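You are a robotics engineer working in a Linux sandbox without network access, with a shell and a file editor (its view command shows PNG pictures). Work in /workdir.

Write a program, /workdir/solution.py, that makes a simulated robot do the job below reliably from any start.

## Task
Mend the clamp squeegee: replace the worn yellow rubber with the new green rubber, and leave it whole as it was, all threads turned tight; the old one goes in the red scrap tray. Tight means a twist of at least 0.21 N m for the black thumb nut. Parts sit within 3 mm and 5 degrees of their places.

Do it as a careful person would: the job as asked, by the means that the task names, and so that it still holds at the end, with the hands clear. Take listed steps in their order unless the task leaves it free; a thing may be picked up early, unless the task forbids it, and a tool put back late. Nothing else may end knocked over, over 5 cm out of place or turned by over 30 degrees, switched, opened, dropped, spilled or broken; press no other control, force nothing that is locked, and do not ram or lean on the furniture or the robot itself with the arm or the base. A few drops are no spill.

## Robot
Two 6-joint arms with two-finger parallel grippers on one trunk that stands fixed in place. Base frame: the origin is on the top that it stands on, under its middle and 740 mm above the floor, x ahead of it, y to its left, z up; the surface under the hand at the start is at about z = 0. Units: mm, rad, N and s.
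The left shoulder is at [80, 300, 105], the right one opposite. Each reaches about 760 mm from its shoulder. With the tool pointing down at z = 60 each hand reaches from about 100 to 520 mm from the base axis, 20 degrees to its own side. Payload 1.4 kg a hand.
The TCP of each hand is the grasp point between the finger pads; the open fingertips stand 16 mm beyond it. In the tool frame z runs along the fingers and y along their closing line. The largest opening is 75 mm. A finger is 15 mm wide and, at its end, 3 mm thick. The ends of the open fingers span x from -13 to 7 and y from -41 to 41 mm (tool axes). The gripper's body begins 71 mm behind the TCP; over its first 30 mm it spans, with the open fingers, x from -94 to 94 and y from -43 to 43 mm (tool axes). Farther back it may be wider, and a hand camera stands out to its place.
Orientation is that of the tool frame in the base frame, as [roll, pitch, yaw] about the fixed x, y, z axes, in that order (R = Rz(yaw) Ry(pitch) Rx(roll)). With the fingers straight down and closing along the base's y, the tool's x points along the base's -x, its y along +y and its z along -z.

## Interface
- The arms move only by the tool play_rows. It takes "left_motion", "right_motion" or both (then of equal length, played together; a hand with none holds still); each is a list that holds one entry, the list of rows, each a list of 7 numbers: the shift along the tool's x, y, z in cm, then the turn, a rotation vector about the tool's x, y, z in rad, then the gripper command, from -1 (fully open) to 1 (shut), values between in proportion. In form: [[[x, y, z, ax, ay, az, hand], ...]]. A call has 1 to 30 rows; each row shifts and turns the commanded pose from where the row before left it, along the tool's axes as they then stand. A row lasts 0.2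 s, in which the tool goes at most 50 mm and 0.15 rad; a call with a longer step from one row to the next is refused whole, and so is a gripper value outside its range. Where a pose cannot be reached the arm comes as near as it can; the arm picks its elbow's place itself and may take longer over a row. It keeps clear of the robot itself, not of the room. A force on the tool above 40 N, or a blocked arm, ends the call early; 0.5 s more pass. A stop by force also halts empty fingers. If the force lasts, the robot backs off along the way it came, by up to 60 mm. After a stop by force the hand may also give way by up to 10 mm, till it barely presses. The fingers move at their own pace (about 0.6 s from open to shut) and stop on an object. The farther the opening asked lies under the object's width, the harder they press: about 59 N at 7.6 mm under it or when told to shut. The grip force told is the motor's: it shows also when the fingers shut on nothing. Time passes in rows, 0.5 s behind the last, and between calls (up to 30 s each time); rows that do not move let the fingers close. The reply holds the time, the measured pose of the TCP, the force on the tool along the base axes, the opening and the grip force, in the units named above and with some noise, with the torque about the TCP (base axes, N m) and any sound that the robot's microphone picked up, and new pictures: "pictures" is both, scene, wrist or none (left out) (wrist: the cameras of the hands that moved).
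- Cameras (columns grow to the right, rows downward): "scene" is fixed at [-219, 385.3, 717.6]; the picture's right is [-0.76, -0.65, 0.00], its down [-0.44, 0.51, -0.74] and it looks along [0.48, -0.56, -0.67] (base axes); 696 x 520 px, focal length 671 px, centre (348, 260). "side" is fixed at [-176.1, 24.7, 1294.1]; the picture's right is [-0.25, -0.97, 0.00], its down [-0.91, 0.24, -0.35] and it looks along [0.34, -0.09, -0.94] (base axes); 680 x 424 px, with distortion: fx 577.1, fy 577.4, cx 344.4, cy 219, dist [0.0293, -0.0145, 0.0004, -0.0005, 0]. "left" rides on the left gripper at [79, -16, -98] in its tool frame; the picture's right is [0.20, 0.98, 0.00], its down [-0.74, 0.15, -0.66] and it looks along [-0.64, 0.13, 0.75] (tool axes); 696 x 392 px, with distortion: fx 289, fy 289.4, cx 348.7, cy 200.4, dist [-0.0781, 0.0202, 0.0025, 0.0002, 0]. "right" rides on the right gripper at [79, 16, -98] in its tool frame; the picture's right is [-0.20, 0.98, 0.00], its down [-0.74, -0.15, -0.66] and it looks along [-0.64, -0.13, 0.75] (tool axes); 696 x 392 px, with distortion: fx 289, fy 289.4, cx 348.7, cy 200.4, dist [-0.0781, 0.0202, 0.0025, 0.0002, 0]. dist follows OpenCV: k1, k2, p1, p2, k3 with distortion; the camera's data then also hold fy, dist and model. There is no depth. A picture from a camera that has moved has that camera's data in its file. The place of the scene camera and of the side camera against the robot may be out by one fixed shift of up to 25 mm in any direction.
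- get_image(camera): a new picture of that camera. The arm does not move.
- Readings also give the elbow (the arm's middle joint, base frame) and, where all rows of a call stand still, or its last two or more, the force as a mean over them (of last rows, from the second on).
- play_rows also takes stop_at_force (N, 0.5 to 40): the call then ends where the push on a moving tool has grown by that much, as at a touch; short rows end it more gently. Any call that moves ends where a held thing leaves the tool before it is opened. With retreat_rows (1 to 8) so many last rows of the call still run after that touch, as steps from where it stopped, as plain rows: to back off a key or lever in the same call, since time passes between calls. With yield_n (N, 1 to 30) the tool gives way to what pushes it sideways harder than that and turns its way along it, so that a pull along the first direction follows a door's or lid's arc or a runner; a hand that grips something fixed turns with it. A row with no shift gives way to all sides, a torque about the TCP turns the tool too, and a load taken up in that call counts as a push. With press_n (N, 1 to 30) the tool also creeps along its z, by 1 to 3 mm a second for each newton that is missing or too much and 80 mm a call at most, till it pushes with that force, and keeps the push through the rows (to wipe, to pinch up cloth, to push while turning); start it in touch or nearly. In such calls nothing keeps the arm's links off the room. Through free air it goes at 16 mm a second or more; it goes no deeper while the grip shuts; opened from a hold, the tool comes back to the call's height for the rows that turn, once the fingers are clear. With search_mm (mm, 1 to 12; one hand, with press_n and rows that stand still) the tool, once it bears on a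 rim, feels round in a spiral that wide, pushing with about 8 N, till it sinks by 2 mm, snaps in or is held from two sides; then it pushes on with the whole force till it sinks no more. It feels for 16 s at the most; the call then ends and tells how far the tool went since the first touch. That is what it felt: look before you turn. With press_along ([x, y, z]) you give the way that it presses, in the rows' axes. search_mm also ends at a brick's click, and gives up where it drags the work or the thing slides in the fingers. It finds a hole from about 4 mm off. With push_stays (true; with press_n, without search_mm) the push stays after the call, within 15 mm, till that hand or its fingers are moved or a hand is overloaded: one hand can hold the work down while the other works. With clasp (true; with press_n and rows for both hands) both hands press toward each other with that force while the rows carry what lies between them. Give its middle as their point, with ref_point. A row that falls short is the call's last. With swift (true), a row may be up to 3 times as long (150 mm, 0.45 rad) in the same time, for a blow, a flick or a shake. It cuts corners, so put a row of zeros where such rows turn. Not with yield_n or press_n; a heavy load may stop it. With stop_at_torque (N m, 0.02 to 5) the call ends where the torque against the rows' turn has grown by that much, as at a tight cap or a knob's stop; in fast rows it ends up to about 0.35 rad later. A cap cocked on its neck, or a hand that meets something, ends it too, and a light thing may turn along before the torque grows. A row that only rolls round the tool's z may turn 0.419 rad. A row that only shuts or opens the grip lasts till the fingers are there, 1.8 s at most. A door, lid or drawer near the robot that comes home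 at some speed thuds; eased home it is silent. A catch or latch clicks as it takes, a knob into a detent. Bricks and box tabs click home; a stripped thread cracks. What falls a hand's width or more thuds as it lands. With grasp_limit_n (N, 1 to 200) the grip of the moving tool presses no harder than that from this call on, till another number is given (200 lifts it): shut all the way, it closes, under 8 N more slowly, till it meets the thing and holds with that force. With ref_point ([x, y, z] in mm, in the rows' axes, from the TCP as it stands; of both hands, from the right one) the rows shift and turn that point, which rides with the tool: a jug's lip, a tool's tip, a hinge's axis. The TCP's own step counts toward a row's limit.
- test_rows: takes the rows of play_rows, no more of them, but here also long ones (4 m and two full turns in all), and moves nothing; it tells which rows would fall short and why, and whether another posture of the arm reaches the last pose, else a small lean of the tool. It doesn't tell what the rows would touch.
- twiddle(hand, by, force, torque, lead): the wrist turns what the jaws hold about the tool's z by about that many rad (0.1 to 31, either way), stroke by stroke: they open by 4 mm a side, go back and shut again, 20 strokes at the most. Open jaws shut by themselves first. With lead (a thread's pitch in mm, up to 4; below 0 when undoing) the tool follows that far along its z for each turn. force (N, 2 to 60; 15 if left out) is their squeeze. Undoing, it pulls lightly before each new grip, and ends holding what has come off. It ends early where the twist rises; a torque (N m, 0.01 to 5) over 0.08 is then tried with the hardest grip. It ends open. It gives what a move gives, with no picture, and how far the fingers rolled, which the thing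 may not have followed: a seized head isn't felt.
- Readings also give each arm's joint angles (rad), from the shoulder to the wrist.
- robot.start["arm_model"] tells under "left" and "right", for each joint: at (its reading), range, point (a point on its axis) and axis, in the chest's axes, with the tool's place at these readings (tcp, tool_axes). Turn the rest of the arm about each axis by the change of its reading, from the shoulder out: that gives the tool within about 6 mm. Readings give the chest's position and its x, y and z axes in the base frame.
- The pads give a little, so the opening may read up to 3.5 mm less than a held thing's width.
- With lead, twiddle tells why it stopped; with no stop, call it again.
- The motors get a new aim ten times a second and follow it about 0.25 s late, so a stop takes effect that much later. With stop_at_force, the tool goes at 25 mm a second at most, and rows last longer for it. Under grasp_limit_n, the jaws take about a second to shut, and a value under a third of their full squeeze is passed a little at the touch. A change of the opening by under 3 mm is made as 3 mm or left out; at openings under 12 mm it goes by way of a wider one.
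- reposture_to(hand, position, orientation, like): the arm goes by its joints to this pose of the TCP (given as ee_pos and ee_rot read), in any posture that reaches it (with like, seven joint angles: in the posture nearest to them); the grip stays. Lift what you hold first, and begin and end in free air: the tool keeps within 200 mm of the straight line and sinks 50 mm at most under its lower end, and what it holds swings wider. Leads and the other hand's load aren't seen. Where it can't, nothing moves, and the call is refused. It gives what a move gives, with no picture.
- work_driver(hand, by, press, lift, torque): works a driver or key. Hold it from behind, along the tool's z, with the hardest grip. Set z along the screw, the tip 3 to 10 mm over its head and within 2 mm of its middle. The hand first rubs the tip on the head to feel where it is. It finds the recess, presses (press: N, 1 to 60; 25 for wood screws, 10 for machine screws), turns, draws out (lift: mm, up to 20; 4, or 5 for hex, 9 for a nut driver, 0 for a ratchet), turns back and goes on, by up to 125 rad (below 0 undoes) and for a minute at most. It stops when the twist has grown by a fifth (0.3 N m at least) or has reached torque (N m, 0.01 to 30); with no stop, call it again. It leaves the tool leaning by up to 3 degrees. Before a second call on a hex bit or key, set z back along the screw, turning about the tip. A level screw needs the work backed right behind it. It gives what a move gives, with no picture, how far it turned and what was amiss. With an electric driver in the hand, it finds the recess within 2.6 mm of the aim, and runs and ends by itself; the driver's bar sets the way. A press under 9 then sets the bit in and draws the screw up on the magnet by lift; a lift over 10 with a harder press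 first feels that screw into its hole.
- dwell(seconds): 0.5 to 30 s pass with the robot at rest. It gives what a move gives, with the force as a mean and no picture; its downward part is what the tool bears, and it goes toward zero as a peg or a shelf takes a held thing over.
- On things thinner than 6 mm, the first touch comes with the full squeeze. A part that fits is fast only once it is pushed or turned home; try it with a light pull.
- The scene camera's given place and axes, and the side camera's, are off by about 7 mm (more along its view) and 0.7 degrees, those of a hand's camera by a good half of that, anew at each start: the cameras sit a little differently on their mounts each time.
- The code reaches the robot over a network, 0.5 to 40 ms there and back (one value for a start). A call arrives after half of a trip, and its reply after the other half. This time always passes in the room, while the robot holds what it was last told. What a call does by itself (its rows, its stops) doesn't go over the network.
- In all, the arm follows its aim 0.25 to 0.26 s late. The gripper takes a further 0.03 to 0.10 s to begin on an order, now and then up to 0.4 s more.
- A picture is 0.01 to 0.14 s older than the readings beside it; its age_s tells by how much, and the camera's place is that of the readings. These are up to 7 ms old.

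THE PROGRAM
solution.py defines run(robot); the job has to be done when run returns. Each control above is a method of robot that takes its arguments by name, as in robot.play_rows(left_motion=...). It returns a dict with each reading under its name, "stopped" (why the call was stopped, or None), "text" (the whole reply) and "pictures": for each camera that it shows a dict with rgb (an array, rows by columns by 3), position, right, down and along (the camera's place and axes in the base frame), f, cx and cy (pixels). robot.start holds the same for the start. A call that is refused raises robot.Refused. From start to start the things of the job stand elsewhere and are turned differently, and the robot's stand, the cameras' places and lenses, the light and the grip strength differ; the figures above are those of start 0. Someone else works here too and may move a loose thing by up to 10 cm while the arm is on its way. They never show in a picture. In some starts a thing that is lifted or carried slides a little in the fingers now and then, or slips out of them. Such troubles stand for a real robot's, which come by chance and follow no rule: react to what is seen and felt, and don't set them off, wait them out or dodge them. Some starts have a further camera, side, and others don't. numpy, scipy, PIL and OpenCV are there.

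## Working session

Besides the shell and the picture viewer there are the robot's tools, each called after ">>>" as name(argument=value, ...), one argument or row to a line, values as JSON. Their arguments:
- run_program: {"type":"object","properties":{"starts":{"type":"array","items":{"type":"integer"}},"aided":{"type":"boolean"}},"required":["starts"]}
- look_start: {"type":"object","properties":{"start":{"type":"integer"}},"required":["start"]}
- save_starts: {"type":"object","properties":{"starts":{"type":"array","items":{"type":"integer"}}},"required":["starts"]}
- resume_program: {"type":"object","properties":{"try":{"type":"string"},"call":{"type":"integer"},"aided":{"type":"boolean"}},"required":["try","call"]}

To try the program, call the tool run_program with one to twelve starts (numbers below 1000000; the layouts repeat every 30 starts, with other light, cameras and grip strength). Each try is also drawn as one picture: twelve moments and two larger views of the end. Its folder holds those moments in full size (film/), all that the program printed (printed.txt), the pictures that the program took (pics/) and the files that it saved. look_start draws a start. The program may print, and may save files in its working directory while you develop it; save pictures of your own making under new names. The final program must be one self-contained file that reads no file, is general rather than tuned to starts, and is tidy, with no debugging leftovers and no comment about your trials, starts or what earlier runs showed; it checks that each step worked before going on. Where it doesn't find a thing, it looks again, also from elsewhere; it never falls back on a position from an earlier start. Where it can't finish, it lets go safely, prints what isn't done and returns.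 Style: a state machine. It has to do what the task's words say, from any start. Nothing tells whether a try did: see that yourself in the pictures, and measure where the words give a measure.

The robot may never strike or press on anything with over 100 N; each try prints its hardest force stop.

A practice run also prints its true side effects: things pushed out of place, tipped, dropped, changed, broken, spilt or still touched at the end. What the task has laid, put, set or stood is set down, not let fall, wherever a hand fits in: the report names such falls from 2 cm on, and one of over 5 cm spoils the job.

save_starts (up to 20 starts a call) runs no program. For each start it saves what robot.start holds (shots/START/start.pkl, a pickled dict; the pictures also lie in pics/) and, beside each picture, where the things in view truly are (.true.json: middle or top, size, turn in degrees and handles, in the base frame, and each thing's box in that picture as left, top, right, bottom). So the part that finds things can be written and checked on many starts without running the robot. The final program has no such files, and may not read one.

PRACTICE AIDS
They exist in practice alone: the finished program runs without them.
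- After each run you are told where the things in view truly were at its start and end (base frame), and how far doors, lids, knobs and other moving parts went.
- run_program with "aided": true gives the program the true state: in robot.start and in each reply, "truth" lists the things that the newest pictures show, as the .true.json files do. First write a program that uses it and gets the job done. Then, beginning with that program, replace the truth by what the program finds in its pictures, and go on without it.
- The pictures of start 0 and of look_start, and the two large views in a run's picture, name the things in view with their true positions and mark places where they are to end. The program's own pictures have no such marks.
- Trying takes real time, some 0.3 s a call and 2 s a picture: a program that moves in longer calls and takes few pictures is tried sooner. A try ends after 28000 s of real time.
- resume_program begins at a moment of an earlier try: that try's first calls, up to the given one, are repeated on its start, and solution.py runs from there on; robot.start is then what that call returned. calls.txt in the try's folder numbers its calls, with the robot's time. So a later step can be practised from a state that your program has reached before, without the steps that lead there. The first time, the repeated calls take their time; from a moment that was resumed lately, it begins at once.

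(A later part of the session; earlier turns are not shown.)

```bash
cd /workdir && cat dev/src/g_job.py
```

```text
# ---------------------------------------------------------------- the job

LEAD = 1 / (2 * np.pi)   # how far the studs' thread moves a nut per radian
HALF_STROKE = 1.65       # the wrist turns a nut from this far on one side of its middle to the other
NUT_OPENING = 40.0
TWIST_WANTED, TWIST_ENOUGH = 0.35, 0.27   # N m; both leave a margin over the 0.21 asked for
FEELERS = [(0, 0), (0, -2), (0, 2), (1.7, -1), (-1.7, 1), (1.7, 1), (-1.7, -1), (0, -4), (0, 4)]   # round a stud
MOST_SETBACKS = 12       # in any one state


class State(Enum):
    SURVEY = 'find the squeegee'
    UNDO_RIGHT_NUT = 'take off the right nut'
    UNDO_LEFT_NUT = 'take off the left nut'
    REMOVE_BAR = 'lift off the clamp bar'
    SCRAP_OLD = 'lay the worn rubber in the scrap tray'
    FIT_NEW = 'put the new rubber on the studs'
    FIT_BAR = 'put the clamp bar back'
    START_RIGHT_NUT = 'start the right nut'
    START_LEFT_NUT = 'start the left nut'
    TIGHTEN_LEFT_NUT = 'tighten the left nut'
    TIGHTEN_RIGHT_NUT = 'tighten the right nut'
    INSPECT = 'check the mended squeegee'
    DONE = 'done'
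    RECOVER = 'empty the hands'
    GIVE_UP = 'let go and report'
    FAILED = 'failed'


STEPS = list(State)[:list(State).index(State.DONE) + 1]


class Job(Bench):
    """The state machine. Each step starts from where the things are, so it can be tried again."""

    def __init__(self, robot):
        super().__init__(robot)
        self.state = self.interrupted = State.SURVEY
        self.setbacks = dict.fromkeys(State, 0)

    def step(self):
        right_nut, left_nut = self.nuts
        action, *arguments = {
            State.SURVEY: (self.survey,),
            State.UNDO_RIGHT_NUT: (self.remove_nut, right_nut),
            State.UNDO_LEFT_NUT: (self.remove_nut, left_nut),
            State.REMOVE_BAR: (self.clear_away, self.bar),
            State.SCRAP_OLD: (self.scrap_old,),
            State.FIT_NEW: (self.fit_strip, self.new, PLATE_TOP),
            State.FIT_BAR: (self.fit_strip, self.bar, RUBBER_TOP),
            State.START_RIGHT_NUT: (self.start_nut, right_nut),
            State.START_LEFT_NUT: (self.start_nut, left_nut),
            State.TIGHTEN_LEFT_NUT: (self.tighten_nut, left_nut),
            State.TIGHTEN_RIGHT_NUT: (self.tighten_nut, right_nut),
            State.INSPECT: (self.inspect,),
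            State.RECOVER: (self.recover,),
            State.GIVE_UP: (self.give_up,)}[self.state]
        try:
            if self.state in STEPS:
                self.interrupted = self.state
                self.find_lost_things()
            self.state = action(*arguments) or STEPS[STEPS.index(self.state) + 1]
        except (Setback, self.robot.Refused) as setback:
            print(f'Setback ({self.state.value}): {setback}')
            if getattr(setback, 'thing', None):
                setback.thing.lost = True
            self.setbacks[self.interrupted] += 1
            self.state = State.RECOVER if self.setbacks[self.interrupted] <= MOST_SETBACKS else State.GIVE_UP

    # ------------------------------------------------------------ setbacks

    def find_lost_things(self):
        for thing in self.things:
            if thing.lost and thing is not self.board and self.state is not State.SURVEY:
                self.find(thing)

    def open_and_rise(self, arm):
        """Let go where the hand is, after lowering its load onto whatever lies beneath."""
        part = arm.load
        if part:
            gap = part.bottom() - self.floor(part, apply(part.place(), part.corners), 1)
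            if arm.grips() and gap > 0:
                arm.move(at(z=-gap) @ arm.tool(), step=4, free=False)
            self.unload(arm)
        if arm.width < NUT_OPENING - 2 or arm.opening == 0:
            arm.grip(max(NUT_OPENING, arm.width + GAPE))
        self.jostle()
        for _ in range(3):
            arm.unsure += 100
            arm.move(raised(arm.tool(), CLEAR_HEIGHT), step=8, settle=True)
            if arm.tool()[2, 3] > CLEAR_HEIGHT - 6:
                return
        raise Setback(f'the {arm.side} hand does not come free')

    def empty_hand(self, arm):
        if arm.load and arm.grips() and not self.on_studs(arm.load):
            with suppress(Setback):
                return self.park(arm.load)
        if arm.is_out():
            self.open_and_rise(arm)

    def recover(self):
        for arm in self.arms:
            self.empty_hand(arm)
        return self.interrupted

    def give_up(self):
        for arm, action in product(self.arms, (self.empty_hand, self.open_and_rise, self.withdraw)):
            try:
                action(arm)
            except (Setback, self.robot.Refused) as setback:
                print(f'Setback ({self.state.value}): {setback}')
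        print('Not done: ' + '; '.join(state.value for state in STEPS[STEPS.index(self.interrupted):-1]))
        return State.FAILED

    # ------------------------------------------------------------ turning nuts

    def over_nut(self, nut, turn):
        return at(*nut.pose[:3, 3], self.right.bearing(nut.pose) + turn) @ nut.grasp

    def reach_nut(self, nut):
        """Bring the open fingers round a nut on its stud."""
        arm = self.right
        self.use(arm)
        self.travel(arm, self.over_nut(nut, 0), opening=NUT_OPENING + 4, look=True)
        nut.unsettle(0.3, 1, 0, 0)
        self.watch(arm, nut)
        self.align(arm, nut, lambda: self.over_nut(nut, 0), 1.1)

    def grip_nut(self, nut, turn, look):
        """Open, wind the wrist back to that turn and grip the nut anew."""
        arm = self.right
        arm.grip(NUT_OPENING)
        arm.move(*[self.over_nut(nut, share * turn) for share in (0, 0.5, 1)], turn=0.36, swift=True, free=False, look=look)
        if look:
            self.jostle()
            nut.unsettle(0, 0.5, 0, 0)
            self.watch(arm, nut)
        off = (arm.tool() - self.over_nut(nut, turn))[:3, 3]
        if (norm(off) if look else -off[2]) > 2.2:   # any lower, and the fingers might grip the bar
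            self.align(arm, nut, lambda: self.over_nut(nut, turn), 1.1)
        arm.grip(0, grasp_limit_n=nut.squeeze)
        if abs(arm.width - nut.span(nut.grasp)) > 3:
            raise Setback('is not in the fingers', nut)

    def turn_nut(self, nut, angle, rate, **options):
        """Turn the gripped nut about its axis, following the thread; tells why it stopped early, if so."""
        arm = self.right
        grasp = inv(nut.pose) if nut.holder else nut.grasp
        arc = [arm.aim() @ inv(grasp) @ at(z=LEAD * turn, yaw=turn) @ grasp
               for turn in np.linspace(0, angle, 2 + int(abs(angle) / rate))[1:]]
        return arm.move(*arc, turn=0.4, swift=True, free=False, rest=2, **options)

    def comes_off(self):
        """Pull at the gripped nut, too lightly to lift the squeegee; tells whether it followed alone."""
        arm = self.right
        height = arm.tool()[2, 3]
        start = at(z=height - arm.aim()[2, 3]) @ arm.aim()
        arm.move(at(z=8) @ start, free=False, rest=2)
        if arm.tool()[2, 3] > height + 4.2:
            arm.move(at(z=12) @ start, free=False, look=True)
            if not self.squeegee_rises(arm):
                return True
        arm.move(start, step=5, free=False)
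        return False

    def unscrew(self, nut):
        arm = self.right
        self.reach_nut(nut)
        for stroke in range(20):
            self.grip_nut(nut, -HALF_STROKE, look=stroke % 3 == 2)
            self.turn_nut(nut, 2 * HALF_STROKE, 0.3)
            nut.pose[2, 3] = min(nut.pose[2, 3] + LEAD * 2 * HALF_STROKE, STUD_TOP - 2)
            if nut.pose[2, 3] > BAR_TOP + 4:
                on_stud = nut.pose
                nut.pose = at(*(arm.tool() @ inv(nut.grasp))[:2, 3], on_stud[2, 3])
                self.take(arm, nut)
                if self.comes_off():
                    return
                self.unload(arm)
                nut.pose, nut.doubt = on_stud, nut.spread(0.3, 0.5, 0, 0)
        raise Setback('does not come off', nut)

    def wrench(self, nut, idle):
        """Tighten in small steps until the twist suffices or the fingers slip; returns the most felt."""
        arm, felt, most = self.right, [0.0, 0.0], 0.0
        self.grip_nut(nut, 0.7, look=False)
        for _ in range(24):
            self.turn_nut(nut, -0.06, 0.1)
            felt.append(arm.twist - idle)
            most = max(most, np.median(felt[-3:]))
            if most >= TWIST_WANTED or norm((arm.aim() - arm.tool())[:2, 3]) > 4:
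                break
        return most

    # ------------------------------------------------------------ taking apart

    def survey(self):
        for arm in (self.left, self.right):
            self.use(arm)
            self.find_board(arm)

    def clear_away(self, part):
        """Lay a part aside unless it is out of the way of the work on the handle already."""
        work = footprint(apply(self.handle.pose, rectangle(-45, 100, -110, 110, 0)), 1)
        if part.holder or cv2.intersectConvexConvex(work, footprint(apply(part.pose, part.corners), 1))[0] > 0:
            self.park(part)

    def remove_nut(self, nut):
        if self.on_studs(nut):
            self.unscrew(nut)
        if nut.holder or not nut.lost:   # one that has fallen out of sight may show once the bar is off
            self.clear_away(nut)

    def in_tray(self, part):
        corners = apply(inv(self.tray.pose) @ part.pose, part.corners)
        return not part.lost and bool((abs(corners) < [53, 123, 20]).all())

    def scrap_old(self):
        arm, old, tray = self.right, self.old, self.tray
        self.make_sure_of(tray)
        if self.in_tray(old):
            return
        places = [old.resting(tray.pose @ at(yaw=yaw), *apply(tray.pose, (0, 0, TRAY_FLOOR))) for yaw in (0, np.pi)]
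        self.pick_to_fit(old, places[0])
        goal = max((goal for place in places for goal in old.set_on(place)), key=arm.reaches_with_load)
        self.carry(arm, goal)
        if tray.lost or not arm.reaches_with_load(goal):
            raise Setback('is not under the hand', tray)
        self.set_down(arm, goal)
        if not self.in_tray(old):
            raise Setback('does not lie in the tray', old)

    # ------------------------------------------------------------ putting together

    def seated(self, part, height):
        return not part.lost and self.on_studs(part) and apply(part.place(), part.holes)[:, 2].max() < height + 2.5

    def pick_to_fit(self, part, goal):
        """Take a part in the right hand as its goal needs it, after laying it down anew as often as needed."""
        arm = self.right
        for _ in range(5):
            if part is self.bar and np.cos(yaw_of(part.pose @ part.grasp @ DOWN) - arm.bearing(part.pose)) < -0.3:
                part.pose = part.pose @ at(yaw=np.pi)   # its ends are alike
            grasp = self.grasp_for(arm, part, goal) if arm.is_handy(part.pose) else None
            if grasp is not None and (part is self.old or part.can_be_fitted_with(grasp)):
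                return self.pick(arm, part, grasp)
            self.park(part)
        raise Setback('cannot be gripped for fitting', part)

    def thread_strip(self, part):
        """Bring the held rubber or bar onto both studs, feeling round for them where it misses."""
        arm = self.right
        self.carry(arm, self.handle.pose @ at(-45, -35))   # from here the plate's corner shows
        self.watch(arm, self.handle)
        self.carry(arm, self.handle.pose)
        for x, y in FEELERS:
            self.align(arm, part, lambda: self.handle.pose @ at(x, y, STUD_TOP + 5) @ inv(part.pose), 0.7)
            arm.move(self.handle.pose @ at(x, y, STUD_TOP - 7) @ inv(part.pose), step=1.5, free=False, look=True)
            self.watch(arm, part)
            if self.seated(part, STUD_TOP - 5):
                return
            self.lift(arm, STUD_TOP + 1)
        raise Setback('does not go on the studs', part)

    def fit_strip(self, part, height):
        """Thread the rubber or the bar onto the studs and lower it to its seat."""
        arm = self.right
        if self.seated(part, height):
            return
        for other in (*self.nuts, self.bar):
            if other is not part:
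                self.clear_away(other)
        self.pick_to_fit(part, self.handle.pose @ at(z=height))
        if not self.on_studs(part):
            self.thread_strip(part)
        for shake in (False, True):
            arm.move(self.handle.pose @ at(z=height - 4) @ inv(part.pose), step=2, settle=shake, free=False, look=True)
            self.jostle()
            self.watch(arm, part)
            if self.seated(part, height + 2):
                self.release(arm, height)
                break
        else:
            self.lift(arm, STUD_TOP + 2)
        if part.holder or not self.seated(part, height):
            raise Setback('does not reach its seat', part)

    def start_nut(self, nut):
        """Set a nut on its stud and turn it until the thread holds it."""
        arm = self.right

        def over(x, y, z, turn=HALF_STROKE):
            place = self.handle.pose @ at(x, nut.stud + y, z)
            return at(*place[:3, 3], arm.bearing(place) + turn + yaw_of(DOWN @ nut.pose)) @ inv(nut.pose)

        if self.on_studs(nut):
            return
        self.pick_to_fit(nut, self.handle.pose)
        for x, y in FEELERS[:7]:
            if tilt_of(DOWN @ nut.pose) > 12 * DEG:
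                raise Setback('is askew in the fingers', nut)
            self.carry(arm, over(x, y, STUD_TOP, 0) @ nut.pose)
            arm.move(over(x, y, STUD_TOP + 6))
            self.align(arm, nut, lambda: over(x, y, STUD_TOP + 4), 0.8)
            arm.move(over(x, y, STUD_TOP - 6), step=1.5, free=False)
            self.turn_nut(nut, -2 * HALF_STROKE, 0.2, look=True)
            self.jostle()
            self.watch(arm, nut)
            if not self.comes_off():
                return self.release(arm, min(nut.bottom(), STUD_TOP - 2))
        raise Setback('does not take the thread', nut)

    def tighten_nut(self, nut):
        """Run a nut down in long strokes until it bears, then turn it on slowly by the twist felt."""
        arm, idle = self.right, [0.0]
        self.start_nut(nut)
        self.reach_nut(nut)
        for stroke in range(22):
            self.grip_nut(nut, HALF_STROKE, look=stroke % 3 == 2)
            rate = 0.3 if nut.pose[2, 3] > BAR_TOP + 1.8 else 0.15
            stopped = self.turn_nut(nut, -2 * HALF_STROKE, rate, stop_at_torque=0.2)
            nut.pose = raised(at(z=-LEAD * 2 * HALF_STROKE) @ nut.pose, BAR_TOP)
            if not stopped:
                idle.append(arm.twist)
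                continue
            self.open_and_rise(arm)
            self.reach_nut(nut)
            twist = self.wrench(nut, np.median(idle)) if self.seated(nut, BAR_TOP) else 0
            if twist >= TWIST_ENOUGH:
                print(f'The {nut.name} is tight at {twist:.2f} N m.')
                return self.open_and_rise(arm)
        raise Setback('does not get tight', nut)

    def inspect(self):
        for part, height in ((self.new, PLATE_TOP), (self.bar, RUBBER_TOP), *[(nut, BAR_TOP) for nut in self.nuts]):
            self.make_sure_of(part)
            if not self.seated(part, height):
                raise Setback('is not in its place', part)
        self.make_sure_of(self.old)
        self.scrap_old()
        for arm in self.arms:
            self.withdraw(arm)
        print('The squeegee is mended.')


def run(robot):
    job = Job(robot)
    while job.state not in (State.DONE, State.FAILED):
        job.step()
```

```bash
cd /workdir && cat dev/src/a_geom.py dev/src/c_things.py
```

```text
"""Mend the clamp squeegee: swap its worn yellow rubber for the new green one.

All places are kept in the board's frame: the origin lies on the table top, under the middle
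between the two studs; x points to the handle's grip, y along the studs, z up (mm, rad).
The hand cameras tie the arms to that frame by fitting the parts' outlines to their pictures.
"""
from collections import namedtuple
from contextlib import suppress
from enum import Enum
from itertools import islice, product

import cv2
import numpy as np
from scipy import ndimage
from scipy.linalg import block_diag
from scipy.spatial import ConvexHull
from scipy.spatial.transform import Rotation

DEG = np.pi / 180


class Setback(Exception):
    """A step did not work out; `thing` is what has to be looked for before it is tried again."""

    def __init__(self, trouble, thing=None):
        super().__init__(f'the {thing.name} {trouble}' if thing else trouble)
        self.thing = thing


# ---------------------------------------------------------------- rigid transforms

def rigid(position, rotation):
    pose = np.eye(4)
    pose[:3, :3], pose[:3, 3] = rotation, position
    return pose


def from_twist(twist):
    return rigid(twist[:3], cv2.Rodrigues(np.array(twist[3:], float))[0])


def to_twist(pose):
    return np.r_[pose[:3, 3], Rotation.from_matrix(pose[:3, :3]).as_rotvec()]


def at(x=0.0, y=0.0, z=0.0, yaw=0.0):
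    return from_twist([x, y, z, 0, 0, yaw])


def leaned(angle):
    """A turn that tips the z axis toward x."""
    return from_twist([0, 0, 0, 0, angle, 0])


def inv(pose):
    return rigid(-pose[:3, :3].T @ pose[:3, 3], pose[:3, :3].T)


def adjoint(pose):
    """The matrix that turns a twist in the pose's own axes into one in the outer axes."""
    rotation = pose[:3, :3]
    return np.block([[rotation, np.cross(pose[:3, 3], rotation.T).T], [np.zeros((3, 3)), rotation]])


def spread(pose, xy, z, tilt, yaw):
    """A covariance of a pose, from deviations along the outer axes in mm and degrees."""
    axes = np.kron(np.eye(2), pose[:3, :3])
    return axes.T @ np.diag(np.square([xy, xy, z, tilt * DEG, tilt * DEG, yaw * DEG]) + 1e-10) @ axes


def apply(pose, points):
    return np.asarray(points) @ pose[:3, :3].T + pose[:3, 3]


def grid(area, z, step):
    xs, ys = np.meshgrid(np.arange(*area[:2], step), np.arange(*area[2:], step))
    return np.dstack([xs, ys, np.full_like(xs, z)])


def yaw_of(pose):
    return np.arctan2(pose[1, 0] - pose[0, 1], pose[0, 0] + pose[1, 1])


def tilt_of(pose):
    return np.arccos(np.clip(pose[2, 2], -1, 1))


def slant_of(pose):
    """0 where its z axis is upright or level, 1 half way between."""
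    return abs(np.sin(2 * tilt_of(pose)))


def tipped(pose):
    """How far its z axis is tipped toward x; upside down counts as tipped that way."""
    return wrap(np.arctan2(pose[0, 2], pose[2, 2]) - 1) + 1


def raised(pose, height):
    """The pose, lifted to that height if it is lower."""
    return at(z=max(0.0, height - pose[2, 3])) @ pose


def wrap(angle):
    return (angle + np.pi) % (2 * np.pi) - np.pi


def norm(vectors):
    return np.linalg.norm(vectors, axis=-1)


def unit(vectors):
    return vectors / norm(vectors)[..., None]


def count_near(pose, others):
    """How many of the other poses are all but the same as this one."""
    return sum(norm(to_twist(inv(other) @ pose) * [1, 1, 1, 40, 40, 40]) < 6 for other in others)


DOWN = np.diag([-1.0, 1.0, -1.0, 1.0])   # the tool pointing down, its camera looking along +x



# ---------------------------------------------------------------- the things of the job

BOARD_TOP, PLATE_TOP, RUBBER_TOP, BAR_TOP, STUD_TOP = 9.0, 17.0, 26.0, 38.0, 46.0
BOARD_SIZE, BARE_BOARD = (-160, 120, -370, 370), (-150, -45, -140, 290)
BOARD_COLOUR = np.array([203, 169, 119])
TRAY_FLOOR = 4.0
STUDS = (-60.0, 60.0)
HARDEST = 200            # as a limit on the squeeze: none
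LEANS = (-0.83, 0.56)    # how far the hand can lean over the board, toward its camera and away from it
ENOUGH_POINTS = 24       # of an outline, to judge it by
FAIR, GOOD, SURE = 0.36, 0.7, 0.85   # shares of an outline that a picture bears out


def over_board(points, margin):
    low, high = np.reshape(BOARD_SIZE, (2, 2)).T
    return ((points[:, :2] > low + margin) & (points[:, :2] < high - margin)).all(1)


def shares(kinds, fitting):
    """For each kind of outline that shows, the share of its points that fit."""
    return {kind: fitting[kinds == kind].mean() for kind in set(kinds) if np.sum(kinds == kind) >= 8}


class Thing:
    """A rigid thing: its shapes, and its `marks` (a material and a face each) to find it by from afar."""
    middle, postures = at(), [at()]   # the postures are the ways it may be turned under a mark

    def __init__(self, name, pose, marks, shapes):
        self.name, self.pose, self.marks, self.shapes = name, pose, marks, shapes
        self.corners = np.vstack([shape.vertices for shape in shapes])
        self.holder = None   # while an arm holds it, `pose` is given in that arm's tool frame
        self.match = 0.0     # how well the last picture bore out its outline, from 0 to 1
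        self.lost = False    # whether it was missed where it should have shown
        self.alarms = []     # poses at which it was not seen well enough
        self.doubt = self.spread(1, 0, 0, 0.4)

    @property
    def seen(self):
        return self.match > FAIR

    def place(self):
        return self.holder.tool() @ self.pose if self.holder else self.pose

    def bottom(self):
        return apply(self.place(), self.corners)[:, 2].min()

    def resting(self, posture, x, y, floor):
        """Its pose when turned so, with its middle over that place on a floor of that height."""
        foot = np.r_[(posture @ self.middle)[:2, 3], apply(posture, self.corners)[:, 2].min()]
        return at(*[x, y, floor] - foot) @ posture

    def leeway(self, posture):
        """By how much it may differ from a guess in that posture: along the board, up, in tilt and in yaw."""
        return 6, 1, 0.3, 3

    def face_up(self, pose):
        """Of the poses in which it looks the same as in this one, the most upright."""
        return pose

    def spread(self, *deviations):
        return spread(self.place(), *deviations)

    def unsettle(self, *deviations):
        self.doubt = self.doubt + self.spread(*deviations)

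    def distance(self, points):
        """How far each set of points stays from it; below zero, one is inside it or beneath it."""
        place = self.place()
        solids = [shape.walls[shape.walls[:, :3] @ place[2, :3] > -0.9] for shape in self.shapes if shape.solid]
        return np.min([(apply(inv(place), points) @ walls[:, :3].T + walls[:, 3]).max(-1).min(-1) for walls in solids], 0)

    def showing(self, eye, up):
        """The shapes whose outlines may show, given the eye and the way up in its own axes."""
        return [shape for shape in self.shapes if shape.inner]

    def judge(self, points, kinds, fitting):
        """Its ends or holes have to fit as well as its sides, or a shift along it would pass unnoticed."""
        fits = shares(np.where(abs(points[:, 1]) > self.corners[:, 1].max() - 4, 'end', kinds), fitting)
        along = [fits[kind] for kind in ('end', 'hole') if kind in fits] or [GOOD]
        return min(fits.get('side', 0), 0.7 * max(along) + 0.3 * min(along))


class Board(Thing):
    def __init__(self):
        face = rectangle(*BOARD_SIZE, BOARD_TOP)
        cleats = [box(x0, x1, side * y0, side * y1, BOARD_TOP, 15) for side in (-1, 1)
                  for x0, x1, y0, y1 in ((-26.5, -16.5, 65, 95), (35, 85, 101.5, 111.5))]
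        rests = [box(x - 4, x + 4, 305, 345, BOARD_TOP, PLATE_TOP) for x in (-60, 20)]
        super().__init__('board', at(), [('wood', face)],
                         [Shape(face, 'wood', 'mat', 0.4), *map(Shape, cleats + rests)])

    def spread(self, *deviations):
        """The board is the frame of all places, so there is no doubt about its own."""
        return super().spread(0, 0, 0, 0)

    def judge(self, points, kinds, fitting):
        return fitting.mean()


class Handle(Thing):
    def __init__(self):
        studs = [Shape(cylinder(0, y, PLATE_TOP, STUD_TOP, 2.8)) for y in STUDS]
        super().__init__('handle', at(), [('brown', rectangle(49, 90, -100, 100, 35))], [
            Shape(box(48.7, 89.6, -99.7, 99.7, 18.5, 38.4, 6.6), 'brown', '~brown', 1.2),
            Shape(rectangle(-15, 90, -100, 100, PLATE_TOP - 0.2), 'metal', '~metal'),
            Shape(box(-15, 90, -100, 100, BOARD_TOP, PLATE_TOP)), Shape(box(50, 91, -99, 99, 16, 25)), *studs])

    def judge(self, points, kinds, fitting):
        """Its ends melt into the cleats that hold it."""
        return fitting.mean()


class Tray(Thing):
    def __init__(self):
        walls = [box(*extent, 0, 21.5) for side in (-1, 1)
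                 for extent in ((side * 50, side * 54, -122, 122), (-52, 52, side * 120, side * 124))]
        super().__init__('scrap tray', at(-20, -270, BOARD_TOP, -np.pi / 2),
                         [('red', rectangle(-55, 55, -125, 125, 16))],
                         [Shape(box(-55.2, 55.2, -125.3, 125.3, 0, 22, 3.4), 'red', '~red', 1.4, hollow=True),
                          Shape(box(-52, 52, -122, 122, 1, TRAY_FLOOR)), *map(Shape, walls)])


class Part(Thing):
    """A thing to pick up; its origin is on its underside, in the middle between its holes.

    `grasp` is the tool's pose on it for fitting it, and `parking` where it is laid aside if there is room.
    """
    stud = 0.0   # where along the handle its origin belongs
    squeeze = HARDEST

    def span(self, grasp):
        """The opening that the fingers read when they hold it so."""
        raise NotImplementedError

    def grasps(self):
        """The ways to hold it as it lies, each with how far it falls short of the best."""
        raise NotImplementedError

    def set_on(self, place):
        """The poses, best first, in which its holder may let go of it for it to end up on that place."""
        raise NotImplementedError

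    def conform(self, opening):
        """Take the shape and the pose that it has between fingers this far apart."""

    def slides(self):
        """The poses to which it may have slid between the fingers."""
        shifts = [*map(at, (0, -7, 7, -16, 16, -26, 26)), at(z=6), *map(leaned, (-0.2, 0.2, -0.45, 0.45))]
        return [shift @ self.pose for shift in shifts]


class Strip(Part):
    """A flat strip with two holes. It may lie flat, lean on something or stand on a long edge."""
    holes = [(0, y, 0) for y in STUDS]
    PINCH = 8.0   # how far beyond the TCP the pads bear on it

    def __init__(self, name, pose, material, edges, thickness):
        self.material, self.thickness, self.breadth = material, thickness, edges[1] - edges[0]
        self.middle = at(np.mean(edges), 0, thickness / 2)
        super().__init__(name, pose, [(material, rectangle(*edges, -100, 100, thickness))], self.outlines(*edges))
        self.postures = [at(yaw=yaw) @ leaned(roll * DEG) for roll in (0, 30, -30, 60, -60, 89, -89)
                         for yaw in ((0, np.pi) if sum(edges) else (0,))]

    def outlines(self, *edges):
        raise NotImplementedError

    def hole_outlines(self, material, noise):
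        return [Shape(circle(0, y, z, 3.7)[::way], 'any', material, noise, 'hole')
                for y in STUDS for z, way in ((self.thickness, 1), (0, -1))]

    def leeway(self, posture):
        return 6, 8, 7, 3

    def face_up(self, pose):
        return pose if pose[2, 2] > 0 else pose @ from_twist([0, 0, self.thickness, np.pi, 0, 0])

    def span(self, grasp):
        return (self.thickness if abs(grasp[2, 1]) > 0.7 else self.breadth) - 1

    def grasps(self):
        """Grips across its edges or, where it is steep, across its faces, which square up to the pads."""
        roll, choices = np.arctan2(-self.pose[2, 0], self.pose[2, 2]), []
        by_edges = 0, self.grasp[2, 3] - self.thickness / 2, 0.78 * self.thickness / self.breadth
        by_faces = -np.copysign(np.pi / 2, roll), self.breadth / 2, 0.7
        for turn, reach, most_skew in (by_edges, by_faces):
            for skew in {np.clip(roll + turn, -lean, lean) - roll - turn for lean in (0.7, 0.5, 0.25, 0)}:
                pinch = self.middle @ leaned(turn) @ at(z=reach - self.PINCH) @ leaned(skew)
                choices += [(4 * abs(turn) + 6 * abs(skew) / most_skew + abs(y) / 15 + yaw / 9 + 1.5 * rise,
                             pinch @ at(0, y - 5, self.PINCH + rise, np.pi / 2 + yaw) @ DOWN)
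                            for y, yaw, rise in product(range(-60, 61, 15), (0, np.pi), (0, 2, 4)) if abs(skew) < most_skew]
        return choices

    def can_be_fitted_with(self, grasp):
        miss = to_twist(inv(self.grasp) @ grasp)
        return norm(miss[:3]) < 3 and norm(miss[3:]) < 0.15

    def is_held_by_faces(self):
        return abs(self.pose[1, 2]) > 0.7

    def slides(self):
        """Held by its faces, it is seen too nearly edge-on to tell a slide."""
        return [self.pose] if self.is_held_by_faces() else super().slides()

    def set_on(self, place):
        """Held by its faces, it is stood on its lower edge, leaning so that it falls flat."""
        if not self.is_held_by_faces():
            return [place]
        side = np.sign(self.pose[2, 0])
        edge = at(self.middle[0, 3] + side * self.breadth / 2)
        return [place @ edge @ leaned(side * (np.arctan2(self.breadth, self.thickness) - 0.28)) @ inv(edge)]

    def conform(self, opening):
        by_faces = opening < self.breadth - 6
        half = np.clip(np.inf if by_faces else opening + self.give, self.breadth - 4, self.breadth) / 2
        self.shapes = self.outlines(self.middle[0, 3] - half, self.middle[0, 3] + half)
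        if self.holder:
            across = self.pose[:3, 2 if by_faces else 0]
            turn = from_twist([0, 0, self.PINCH, *np.cross(across, [0, np.sign(across[1]), 0])])
            squared = turn @ at(z=-self.PINCH) @ self.pose
            self.pose = at(y=-(squared @ self.middle)[1, 3]) @ squared


class Rubber(Strip):
    grasp, squeeze, give = at(-10, -5, 16.5, np.pi / 2) @ DOWN, 20, 0.15
    parking = at(-100, 145, BOARD_TOP)

    def __init__(self, name, pose, colour):
        super().__init__(name, pose, colour, (-35, 15), 9)

    def outlines(self, *edges):
        colour = self.material
        return [Shape(box(*edges, -100, 100, 0, 9), colour, '~' + colour), *self.hole_outlines(colour, 0.8)]


class Bar(Strip):
    grasp, give = at(0, -5, 17.5, np.pi / 2) @ DOWN, 3.5
    parking = at(-20, -165, BOARD_TOP, -np.pi / 2)

    def __init__(self):
        super().__init__('clamp bar', at(z=RUBBER_TOP), 'metal', (-14, 14), 12)
        self.marks += [('greyish', rectangle(-14, 14, -100, 100, 12)), ('metal', rectangle(-6, 6, -100, 100, 28))]

    def outlines(self, *edges):
        flanks = [apply(self.middle @ leaned(side * np.pi / 2), rectangle(-6, 6, -100, 100, 13.8)) for side in (-1, 1)]
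        faces = [Shape(face, 'metal') for face in (rectangle(*edges, -100, 100, 11.8), *flanks)]
        return [Shape(box(*edges, -100, 100, 0, 12), 'any'), *faces, *self.hole_outlines('greyish', 0.5)]

    def showing(self, eye, up):
        """A face does not show while it mirrors the board, nor the whole body while that lies flat."""
        body, *faces = self.shapes
        bright = [face for face in faces if (2 * (face.normal @ eye) * face.normal - eye) @ up > 0]
        return bright + [body] * int(up[2] < np.cos(20 * DEG))


class Nut(Part):
    """A knurled disc on a narrow hub. It may lie upright, upside down, aslant or on its rim."""
    holes, middle, grasp = [(0, 0, 0)], at(z=10.2), at(-3.5, 0, 19.5) @ DOWN
    postures = [at(yaw=yaw * DEG) @ leaned(tilt * DEG) for tilt, step in ((0, 360), (180, 360), (90, 36), (40, 60), (140, 60))
                for yaw in range(0, 360, step)]

    def __init__(self, name, stud):
        marks = [(material, circle(0, 0, 12, 15)) for material in ('~wood', 'black')]
        super().__init__(name, at(0, stud, BAR_TOP), marks, [
            Shape(cylinder(0, 0, 4.7, 15.7, 13.7), 'any', 'lighter', 1.2),
            Shape(cylinder(0, 0, 0.2, 4.7, 7), 'any', 'lighter', 1.2, 'hub'),
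            Shape(circle(0, 0, 15.9, 13.5), 'dark', noise=0.8),
            Shape(circle(0, 0, 4.6, 13.5)[::-1], 'dark', noise=0.8),
            Shape(circle(0, 0, 16, 3.15), 'any', 'lighter', kind='hole'),
            Shape(circle(0, 0, 1.1, 3.15)[::-1], 'any', 'lighter', kind='hole', hollow=True)])
        self.stud, self.parking = stud, at(-70, stud / 2 - 15, BOARD_TOP)

    def leeway(self, posture):
        return 6, 2 + 3 * slant_of(posture), 1 + 10 * slant_of(posture), 15

    def span(self, grasp):
        return 26.8

    def showing(self, eye, up):
        """Its hole is not dark where one looks through it."""
        return [shape for shape in self.shapes if shape.kind != 'hole' or norm(eye[:2]) > 0.22 * abs(eye[2])]

    def judge(self, points, kinds, fitting):
        """Part of a nut's rim may melt into its shadow; its hole or its hub tells it from a shadow."""
        fits = shares(kinds, fitting)
        if 'hole' in fits:
            return min(fits['hole'], fitting.mean() + 0.1)
        return min(fits.get('hub', 0.9 * fitting.mean() ** 3), fitting.mean())

    def flipped(self):
        """Its place if it were the other way up."""
        middle = self.place() @ self.middle
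        return self.resting(middle @ leaned(np.pi), *middle[:2, 3], self.bottom())

    def grasps(self):
        """Grips across the rim. One that leans the way the nut is tipped leaves more room to right it."""
        middle, axis, choices = (self.pose @ self.middle)[:3, 3], self.pose[:3, 2], []
        for yaw in np.arctan2(axis[1], axis[0]) + np.arange(0, 360, 180 if norm(axis[:2]) > 0.25 else 15) * DEG:
            for lean in (-0.35, 0, 0.3, LEANS[1]):
                lean_to_right = lean - tipped(at(yaw=-yaw) @ self.pose)
                left_over = abs(np.clip(lean_to_right, *LEANS) - lean_to_right)
                hold = at(*middle, yaw) @ leaned(lean) @ inv(self.middle) @ self.grasp
                choices += [(20 * left_over + 9 * abs(lean) + rise / 2, inv(self.pose) @ at(z=rise) @ hold)
                            for rise in (0, 2, 4, 6)]
        return choices

    def can_be_fitted_with(self, grasp):
        return tilt_of(grasp @ DOWN) < 8 * DEG

    def set_on(self, place):
        """It is set as nearly upright as the hand can lean."""
        lean = np.clip(-tipped(DOWN @ self.pose), *LEANS)
        yaws = self.holder.bearing(place) + np.linspace(-1.9, 1.9, 21)
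        yaws = yaws[np.argsort(0.1 * abs(yaws - yaws.mean()) + abs(lean * np.cos(yaws)))]
        return [self.resting(at(yaw=yaw) @ leaned(lean) @ DOWN @ self.pose, *place[:3, 3]) for yaw in yaws]
```

```bash
cd /workdir && cat dev/src/f_handling.py
```

```text
# ---------------------------------------------------------------- looking, picking up, setting down

GAPE, _ = GAPES = (16.0, 7.0)   # how much wider than a part the fingers open: as a rule, and in a tight spot
CLEAR_HEIGHT = 80.0   # at this height the fingertips pass over everything on the board
BACK = at(z=-22)      # from where the hand goes straight in to grip
OUTLOOKS = {'right': [at(-45, 0, 125, 0.5), at(-70, -190, 130, 0.0), at(-110, 60, 135, 1.0), at(-120, -60, 140, 1.6)],
            'left': [at(-75, 210, 125, -1.1), at(-60, 240, 125, -0.2), at(-40, 310, 120, -1.2)]}


def above(arm, place, turns):
    """Outlooks over a place, with the wrist turned by so much."""
    x, y, _ = place[:3, 3]
    outlooks = [at(np.clip(x, -110, -20), y, 125, arm.bearing(place) + turn) for turn in turns]
    return [outlook for outlook in outlooks if arm.reaches(outlook @ DOWN, 8 * DEG)]


class Bench(Scene):
    """The two arms at the board, with the skills that all steps share."""

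    def __init__(self, robot):
        super().__init__()
        self.robot = robot
        self.arms = self.right, self.left = Arm(robot, 'right'), Arm(robot, 'left')
        self.blocked = []    # places where a part would not come to rest
        self.misgrips = []   # tool poses at which a part could not be gripped

    # ------------------------------------------------------------ the empty hand

    def use(self, arm):
        """Have the other arm out of the way."""
        self.withdraw(self.left if arm is self.right else self.right)

    def nearest_first(self, thing):
        return sorted(self.arms, key=lambda arm: norm(arm.way_to(thing.pose)))

    def withdraw(self, arm):
        if arm.is_out():
            self.travel(arm, arm.tool(joints=arm.rest))

    def travel(self, arm, goal, **options):
        """Bring the empty hand over a place, clear of everything on the way."""
        here = arm.aim()
        way_up = [raised(here, CLEAR_HEIGHT)] * 2 if here[2, 3] < CLEAR_HEIGHT - 4 else []
        arm.move(*way_up, raised(goal, CLEAR_HEIGHT), **options)

    # ------------------------------------------------------------ looking

    def look(self, arm):
        """Bring the arm's and the things' places up to date from the hand camera."""
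        view = arm.view()
        for thing in self.things:
            if thing.holder:
                thing.unsettle(0.7, 0.7, 1, 0.5)
            elif thing.seen:
                thing.unsettle(0.15, 0, 0, 0.08)
        Update.best(self, arm, view).accept()
        return view

    def find_board(self, arm):
        """Tie an arm to the board: roughly by the colours, then closely by the outlines."""
        marks = [(material, apply(thing.pose, face)) for thing in (self.board, self.handle, self.tray, self.old, self.new)
                 for material, face in thing.marks]
        for number, outlook in enumerate(OUTLOOKS[arm.side][:3] * 2):
            views = [View(picture) for camera, picture in self.robot.start['pictures'].items()
                     if number % 2 or camera in ('left', 'right')]
            rough = spot([(view, view.told_pose) for view in views], marks, (100, 550, -400, 400),
                         np.arange(-45, 46, 3) * DEG, 6.0)
            if not rough:
                continue
            arm.assume_board(rough[0])
            arm.move(outlook @ DOWN, opening=FULL_OPENING, look=True)
            arm.calibrate_colours()
            if arm.calibrate_mount() < 0.4:
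                continue
            view = arm.view()
            for shift in spot([(view, arm.camera())], marks, (-70, 70, -70, 70), np.arange(-10, 11) * DEG, 3.0):
                arm.assume_board(rough[0] @ shift)
            fit = Update(self, arm, view, WIDEST)
            matches = [fit.matches[thing] for thing in (self.board, self.handle, self.old)]
            if min(matches) > FAIR and np.mean(matches) > 0.6:
                return fit.accept()
        raise Setback(f'the {arm.side} hand does not see the squeegee on its board')

    def outlooks(self, search):
        """Arms and places to look from, the nearest first, with closer looks at whatever turns up."""
        last = search.thing.pose
        for arm in self.nearest_first(search.thing):
            for outlook in sorted(above(arm, last, [0]) + OUTLOOKS[arm.side], key=lambda pose: norm((pose - last)[:3, 3])):
                yield arm, outlook
                if search.best.match > 0.55:
                    yield from product([arm], above(arm, search.best.place, (0.7, -0.7)))

    def find(self, thing):
        search = Search(self, thing)
        for arm, outlook in self.outlooks(search):
            self.use(arm)
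            self.travel(arm, outlook @ DOWN, opening=FULL_OPENING, look=True)
            view = self.look(arm)
            if thing.match > GOOD:
                return
            search.add(view, arm.camera())
            if search.is_over():
                return search.best.accept()
        thing.lost = True

    def make_sure_of(self, thing):
        self.find(thing)
        if thing.lost:
            raise Setback('is nowhere to be seen', thing)

    def track(self, arm, thing):
        """Take a look with an eye on one thing; tells whether it shows about where it was."""
        if arm.load and not arm.grips():
            raise Setback('is not in the fingers', arm.load)
        (self.handle if thing in self.riders() else thing).unsettle(0.8, 0, 0, 0.4)
        sights = [(self.look(arm), arm.camera())]
        leeway = (3, 3, 5, 2) if thing.holder else (3, 0.3, 0.2, 3)

        def refit(*guesses):
            return best_first(Trial(self, sights, thing, guess, leeway) for guess in guesses)[0]

        if thing in self.nuts and thing.match < SURE and not self.on_studs(thing):
            same, other = refit(thing.place()), refit(thing.flipped())
            if other.match > max(SURE, same.match + 0.1) and other.merit > 1.5 * same.merit:
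                other.accept()
                raise Setback(f'the {thing.name} is the other way up')
        if thing.match < GOOD:
            best = refit(*arm.tool() @ thing.slides()) if thing.holder else refit(thing.pose)
            if best.match > max(0.6, thing.match + 0.1):
                best.accept()
        return thing.seen

    def watch(self, arm, thing):
        """Insist on seeing a thing, but make do with a poor sight of it where that was a false alarm before."""
        if not self.track(arm, thing) and (thing.lost or not count_near(thing.pose, thing.alarms)):
            thing.alarms.append(thing.pose)
            raise Setback('is not where it was', thing)

    def align(self, arm, thing, goal, tolerance):
        """Move and look in turns until the tool stands at `goal()`, which follows the thing."""
        for _ in range(5):
            arm.move(goal(), step=8, settle=True, look=True)
            if (arm.tool() - goal())[2, 3] > 5 and arm.force[2] > 3:
                raise Setback('is hemmed in', thing)
            self.watch(arm, thing)
            way = (arm.tool() - goal())[:3, 3]
            miss = max(norm(way[:2]), abs(way[2]) / 2, 60 * abs(yaw_of(arm.tool() @ inv(goal()))))
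            if miss < tolerance:
                return
        if miss > tolerance + 2:
            raise Setback('cannot be lined up with', thing)

    def squeegee_rises(self, arm):
        """Whether the arm bears more than a part weighs, and its camera shows the handle off the board."""
        if arm.force[2] > -3:
            return False
        doubt = self.handle.doubt
        self.handle.unsettle(0, 3, 2.5, 0)
        fit = Update.best(self, arm, arm.view())
        self.handle.doubt = doubt
        return apply(fit.poses(fit.change)[self.handle], Strip.holes)[:, 2].max() > 3.5

    # ------------------------------------------------------------ picking up

    def clearance(self, part, grasps, gape):
        """How much room the open hand has with each of these grasps on the part as it lies."""
        points = np.array([apply(part.pose @ grasp, hand_points(part.span(grasp) + gape)) for grasp in grasps])
        return np.minimum(self.room(part, points), points[..., 2].min(1) - min(part.bottom(), BOARD_TOP))

    def grasp_for(self, arm, part, goal):
        """The best way for the arm to hold the part where it lies, and if possible at its goal as well."""
        costs, grasps = map(np.array, zip(*part.grasps()))
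        for gape in GAPES:
            costs += np.maximum(0, 1.5 - self.clearance(part, grasps, gape))
        for k, tool in enumerate(part.pose @ grasps):
            costs[k] += 0.1 * abs(arm.heading(tool) - arm.bearing(tool)) + 3 * count_near(tool, self.misgrips)

        def is_within_reach(grasp):
            return arm.reaches(part.pose @ grasp) and arm.reaches(raised(part.pose @ grasp @ BACK, CLEAR_HEIGHT), 0.3)

        within_reach = islice(filter(is_within_reach, grasps[np.argsort(costs)]), 4)
        return max(within_reach, key=lambda grasp: isinstance(part, Nut) or arm.reaches(goal @ grasp), default=None)

    def pick(self, arm, part, grasp):
        """Grip a part where it lies, with the fingers opened no wider than there is room for."""
        if part.lost:
            raise Setback('is nowhere to be seen', part)
        gape = max(GAPES, key=lambda gape: min(1, *self.clearance(part, [grasp], gape)) + gape / 9)
        self.misgrips.append(part.pose @ grasp)
        self.use(arm)
        self.travel(arm, part.pose @ grasp @ BACK, opening=part.span(grasp) + gape, look=True)
        self.watch(arm, part)
        self.align(arm, part, lambda: part.pose @ grasp @ BACK, 2.5)
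        self.align(arm, part, lambda: part.pose @ grasp, 1.3)
        arm.grip(0, look=True, grasp_limit_n=part.squeeze)
        self.take(arm, part)
        self.watch(arm, part)
        self.misgrips.pop()

    def fetch(self, part, goal):
        """Pick a part up with an arm that can bring it to the goal."""
        for arm in self.nearest_first(part):
            grasp = self.grasp_for(arm, part, goal)
            if grasp is not None:
                self.pick(arm, part, grasp)
                return arm
        raise Setback('is out of reach', part)

    def take(self, arm, part):
        part.pose, part.holder, arm.load = inv(arm.tool()) @ part.pose, arm, part
        part.unsettle(1, 0.5, 1, 1)
        part.conform(arm.width)
        arm.unsure += 10
        self.jostle()

    def lift(self, arm, height):
        """Draw the held part straight up until all of it is above that height."""
        part, start = arm.load, arm.aim()
        for _ in range(4):
            if part.bottom() >= height:
                return arm.resync()
            arm.move(at(z=height - part.bottom() + 5) @ raised(arm.aim(), arm.tool()[2, 3]), step=3, free=False, look=True)
            self.track(arm, part)
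            if height > STUD_TOP and self.squeegee_rises(arm):
                arm.move(start, step=3, free=False)
                raise Setback('takes the handle along', part)
        raise Setback('does not come up', part)

    # ------------------------------------------------------------ setting down

    def carry(self, arm, goal):
        """Carry the held part to above its goal, never higher than what lies beneath calls for."""
        part = arm.load
        self.lift(arm, self.floor(part, apply(part.place(), part.corners), 8) + 3)
        tools = [arm.aim(), *arm.between(arm.aim(), goal @ inv(part.pose), 10, 0.08)]
        bodies = [apply(tool @ part.pose, part.corners) for tool in tools]
        least = STUD_TOP if max(tilt_of(tool @ DOWN) for tool in tools) > 0.25 else RUBBER_TOP - 4
        floors = ndimage.maximum_filter1d([max(least, self.floor(part, body, 8)) for body in bodies], 3)
        heights = (floors - 10 * abs(np.subtract.outer(*[np.arange(len(floors))] * 2))).max(axis=1) + 9
        arm.move(*[at(z=height - body[:, 2].min()) @ tool for height, body, tool in zip(heights, bodies, tools)], look=True)
        self.track(arm, part)

    def set_down(self, arm, goal):
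        """Lower the held part until it rests at its goal, and let go."""
        part = arm.load
        overhang, body = arm.overhang(goal), apply(goal, part.corners)
        tool = at(z=overhang) @ goal @ inv(part.pose)
        arm.move(at(z=7) @ tool, step=6, free=False)
        for press in (3, 7):
            arm.move(at(z=-press) @ tool, step=2.5, free=False, look=True)
            self.track(arm, part)
            if (apply(part.place(), part.corners) - body)[:, 2].mean() < overhang + 2.5:
                return self.release(arm, body[:, 2].min())
        self.blocked.append(goal)
        raise Setback('does not come to rest', part)

    def unload(self, arm):
        part = arm.load
        part.pose, part.holder, arm.load = part.place(), None, None
        part.doubt, part.lost = part.spread(1.5, 0, 0, 1), True
        part.conform(np.inf)
        arm.unsure += 10
        self.jostle()
        return part

    def release(self, arm, height):
        """Open, rise, and see how the part has come to lie on a floor of that height."""
        part = self.unload(arm)
        part.pose = at(*part.pose[:2, 3], height, yaw_of(part.pose))
        part.doubt = part.spread(1.5, 0, 0, 1)
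        if self.on_studs(part):
            part.pose, part.doubt = self.handle.pose @ at(0, part.stud, height), part.spread(0.4, 0, 0, 0.3)
        arm.grip(arm.width + GAPE)
        if abs(arm.aim()[2, 1]) > 0.2:   # the part leans on the lower finger, which has to slide out
            arm.move(arm.aim() @ at(z=-35), step=3)
        self.travel(arm, at(*arm.aim()[:3, 3], arm.heading(arm.aim())) @ DOWN, step=10, look=True)
        self.look(arm)
        if part.match < GOOD:
            self.make_sure_of(part)

    def is_free(self, part, place, margin):
        """Whether the part has that much room on the board round a place where it has not failed to rest."""
        body = apply(place, part.corners)
        return (over_board(body, 8).all() and all(norm((place - other)[:2, 3]) > 40 for other in self.blocked)
                and self.floor(part, body, margin) < BOARD_TOP + 1)

    def free_place(self, arm):
        """Where to lay the load aside: near its parking, and so that the right hand can take it again."""
        part, hand = arm.load, hand_points(arm.width + GAPE)
        is_nut = isinstance(part, Nut)
        shifts = product(range(-120, 181, 15), range(-330, 331, 15), [0] if is_nut else range(-150, 181, 30))
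        for (margin, ready), (x, y, turn) in product(((18, True), (8, True), (8, False)), sorted(shifts, key=norm)):
            place = at(x, y) @ part.parking @ at(yaw=turn * DEG)
            if not (self.right.is_handy(place) and self.is_free(part, place, margin)):
                continue
            if ready and part is self.new and not self.right.reaches(place @ part.grasp):
                continue
            for goal in part.set_on(place):
                if arm.reaches_with_load(goal) and self.room(part, apply(goal @ inv(part.pose), hand)) > 5:
                    return goal
        raise Setback(f'there is no room for the {part.name}')

    def park(self, part):
        """Lay a part on a free place of the board, minding what has been moved there meanwhile."""
        arm = part.holder or self.fetch(part, part.parking)
        for _ in range(3):
            goal = self.free_place(arm)
            self.carry(arm, goal)
            for thing in self.things:
                if thing.lost and isinstance(thing, Part) and not thing.holder:
                    trial = Search(self, thing).add(arm.view(), arm.camera())
                    if trial.match > GOOD:
                        trial.accept()
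            if self.is_free(part, goal, 4):
                break
        self.set_down(arm, goal)
        self.blocked.clear()
```

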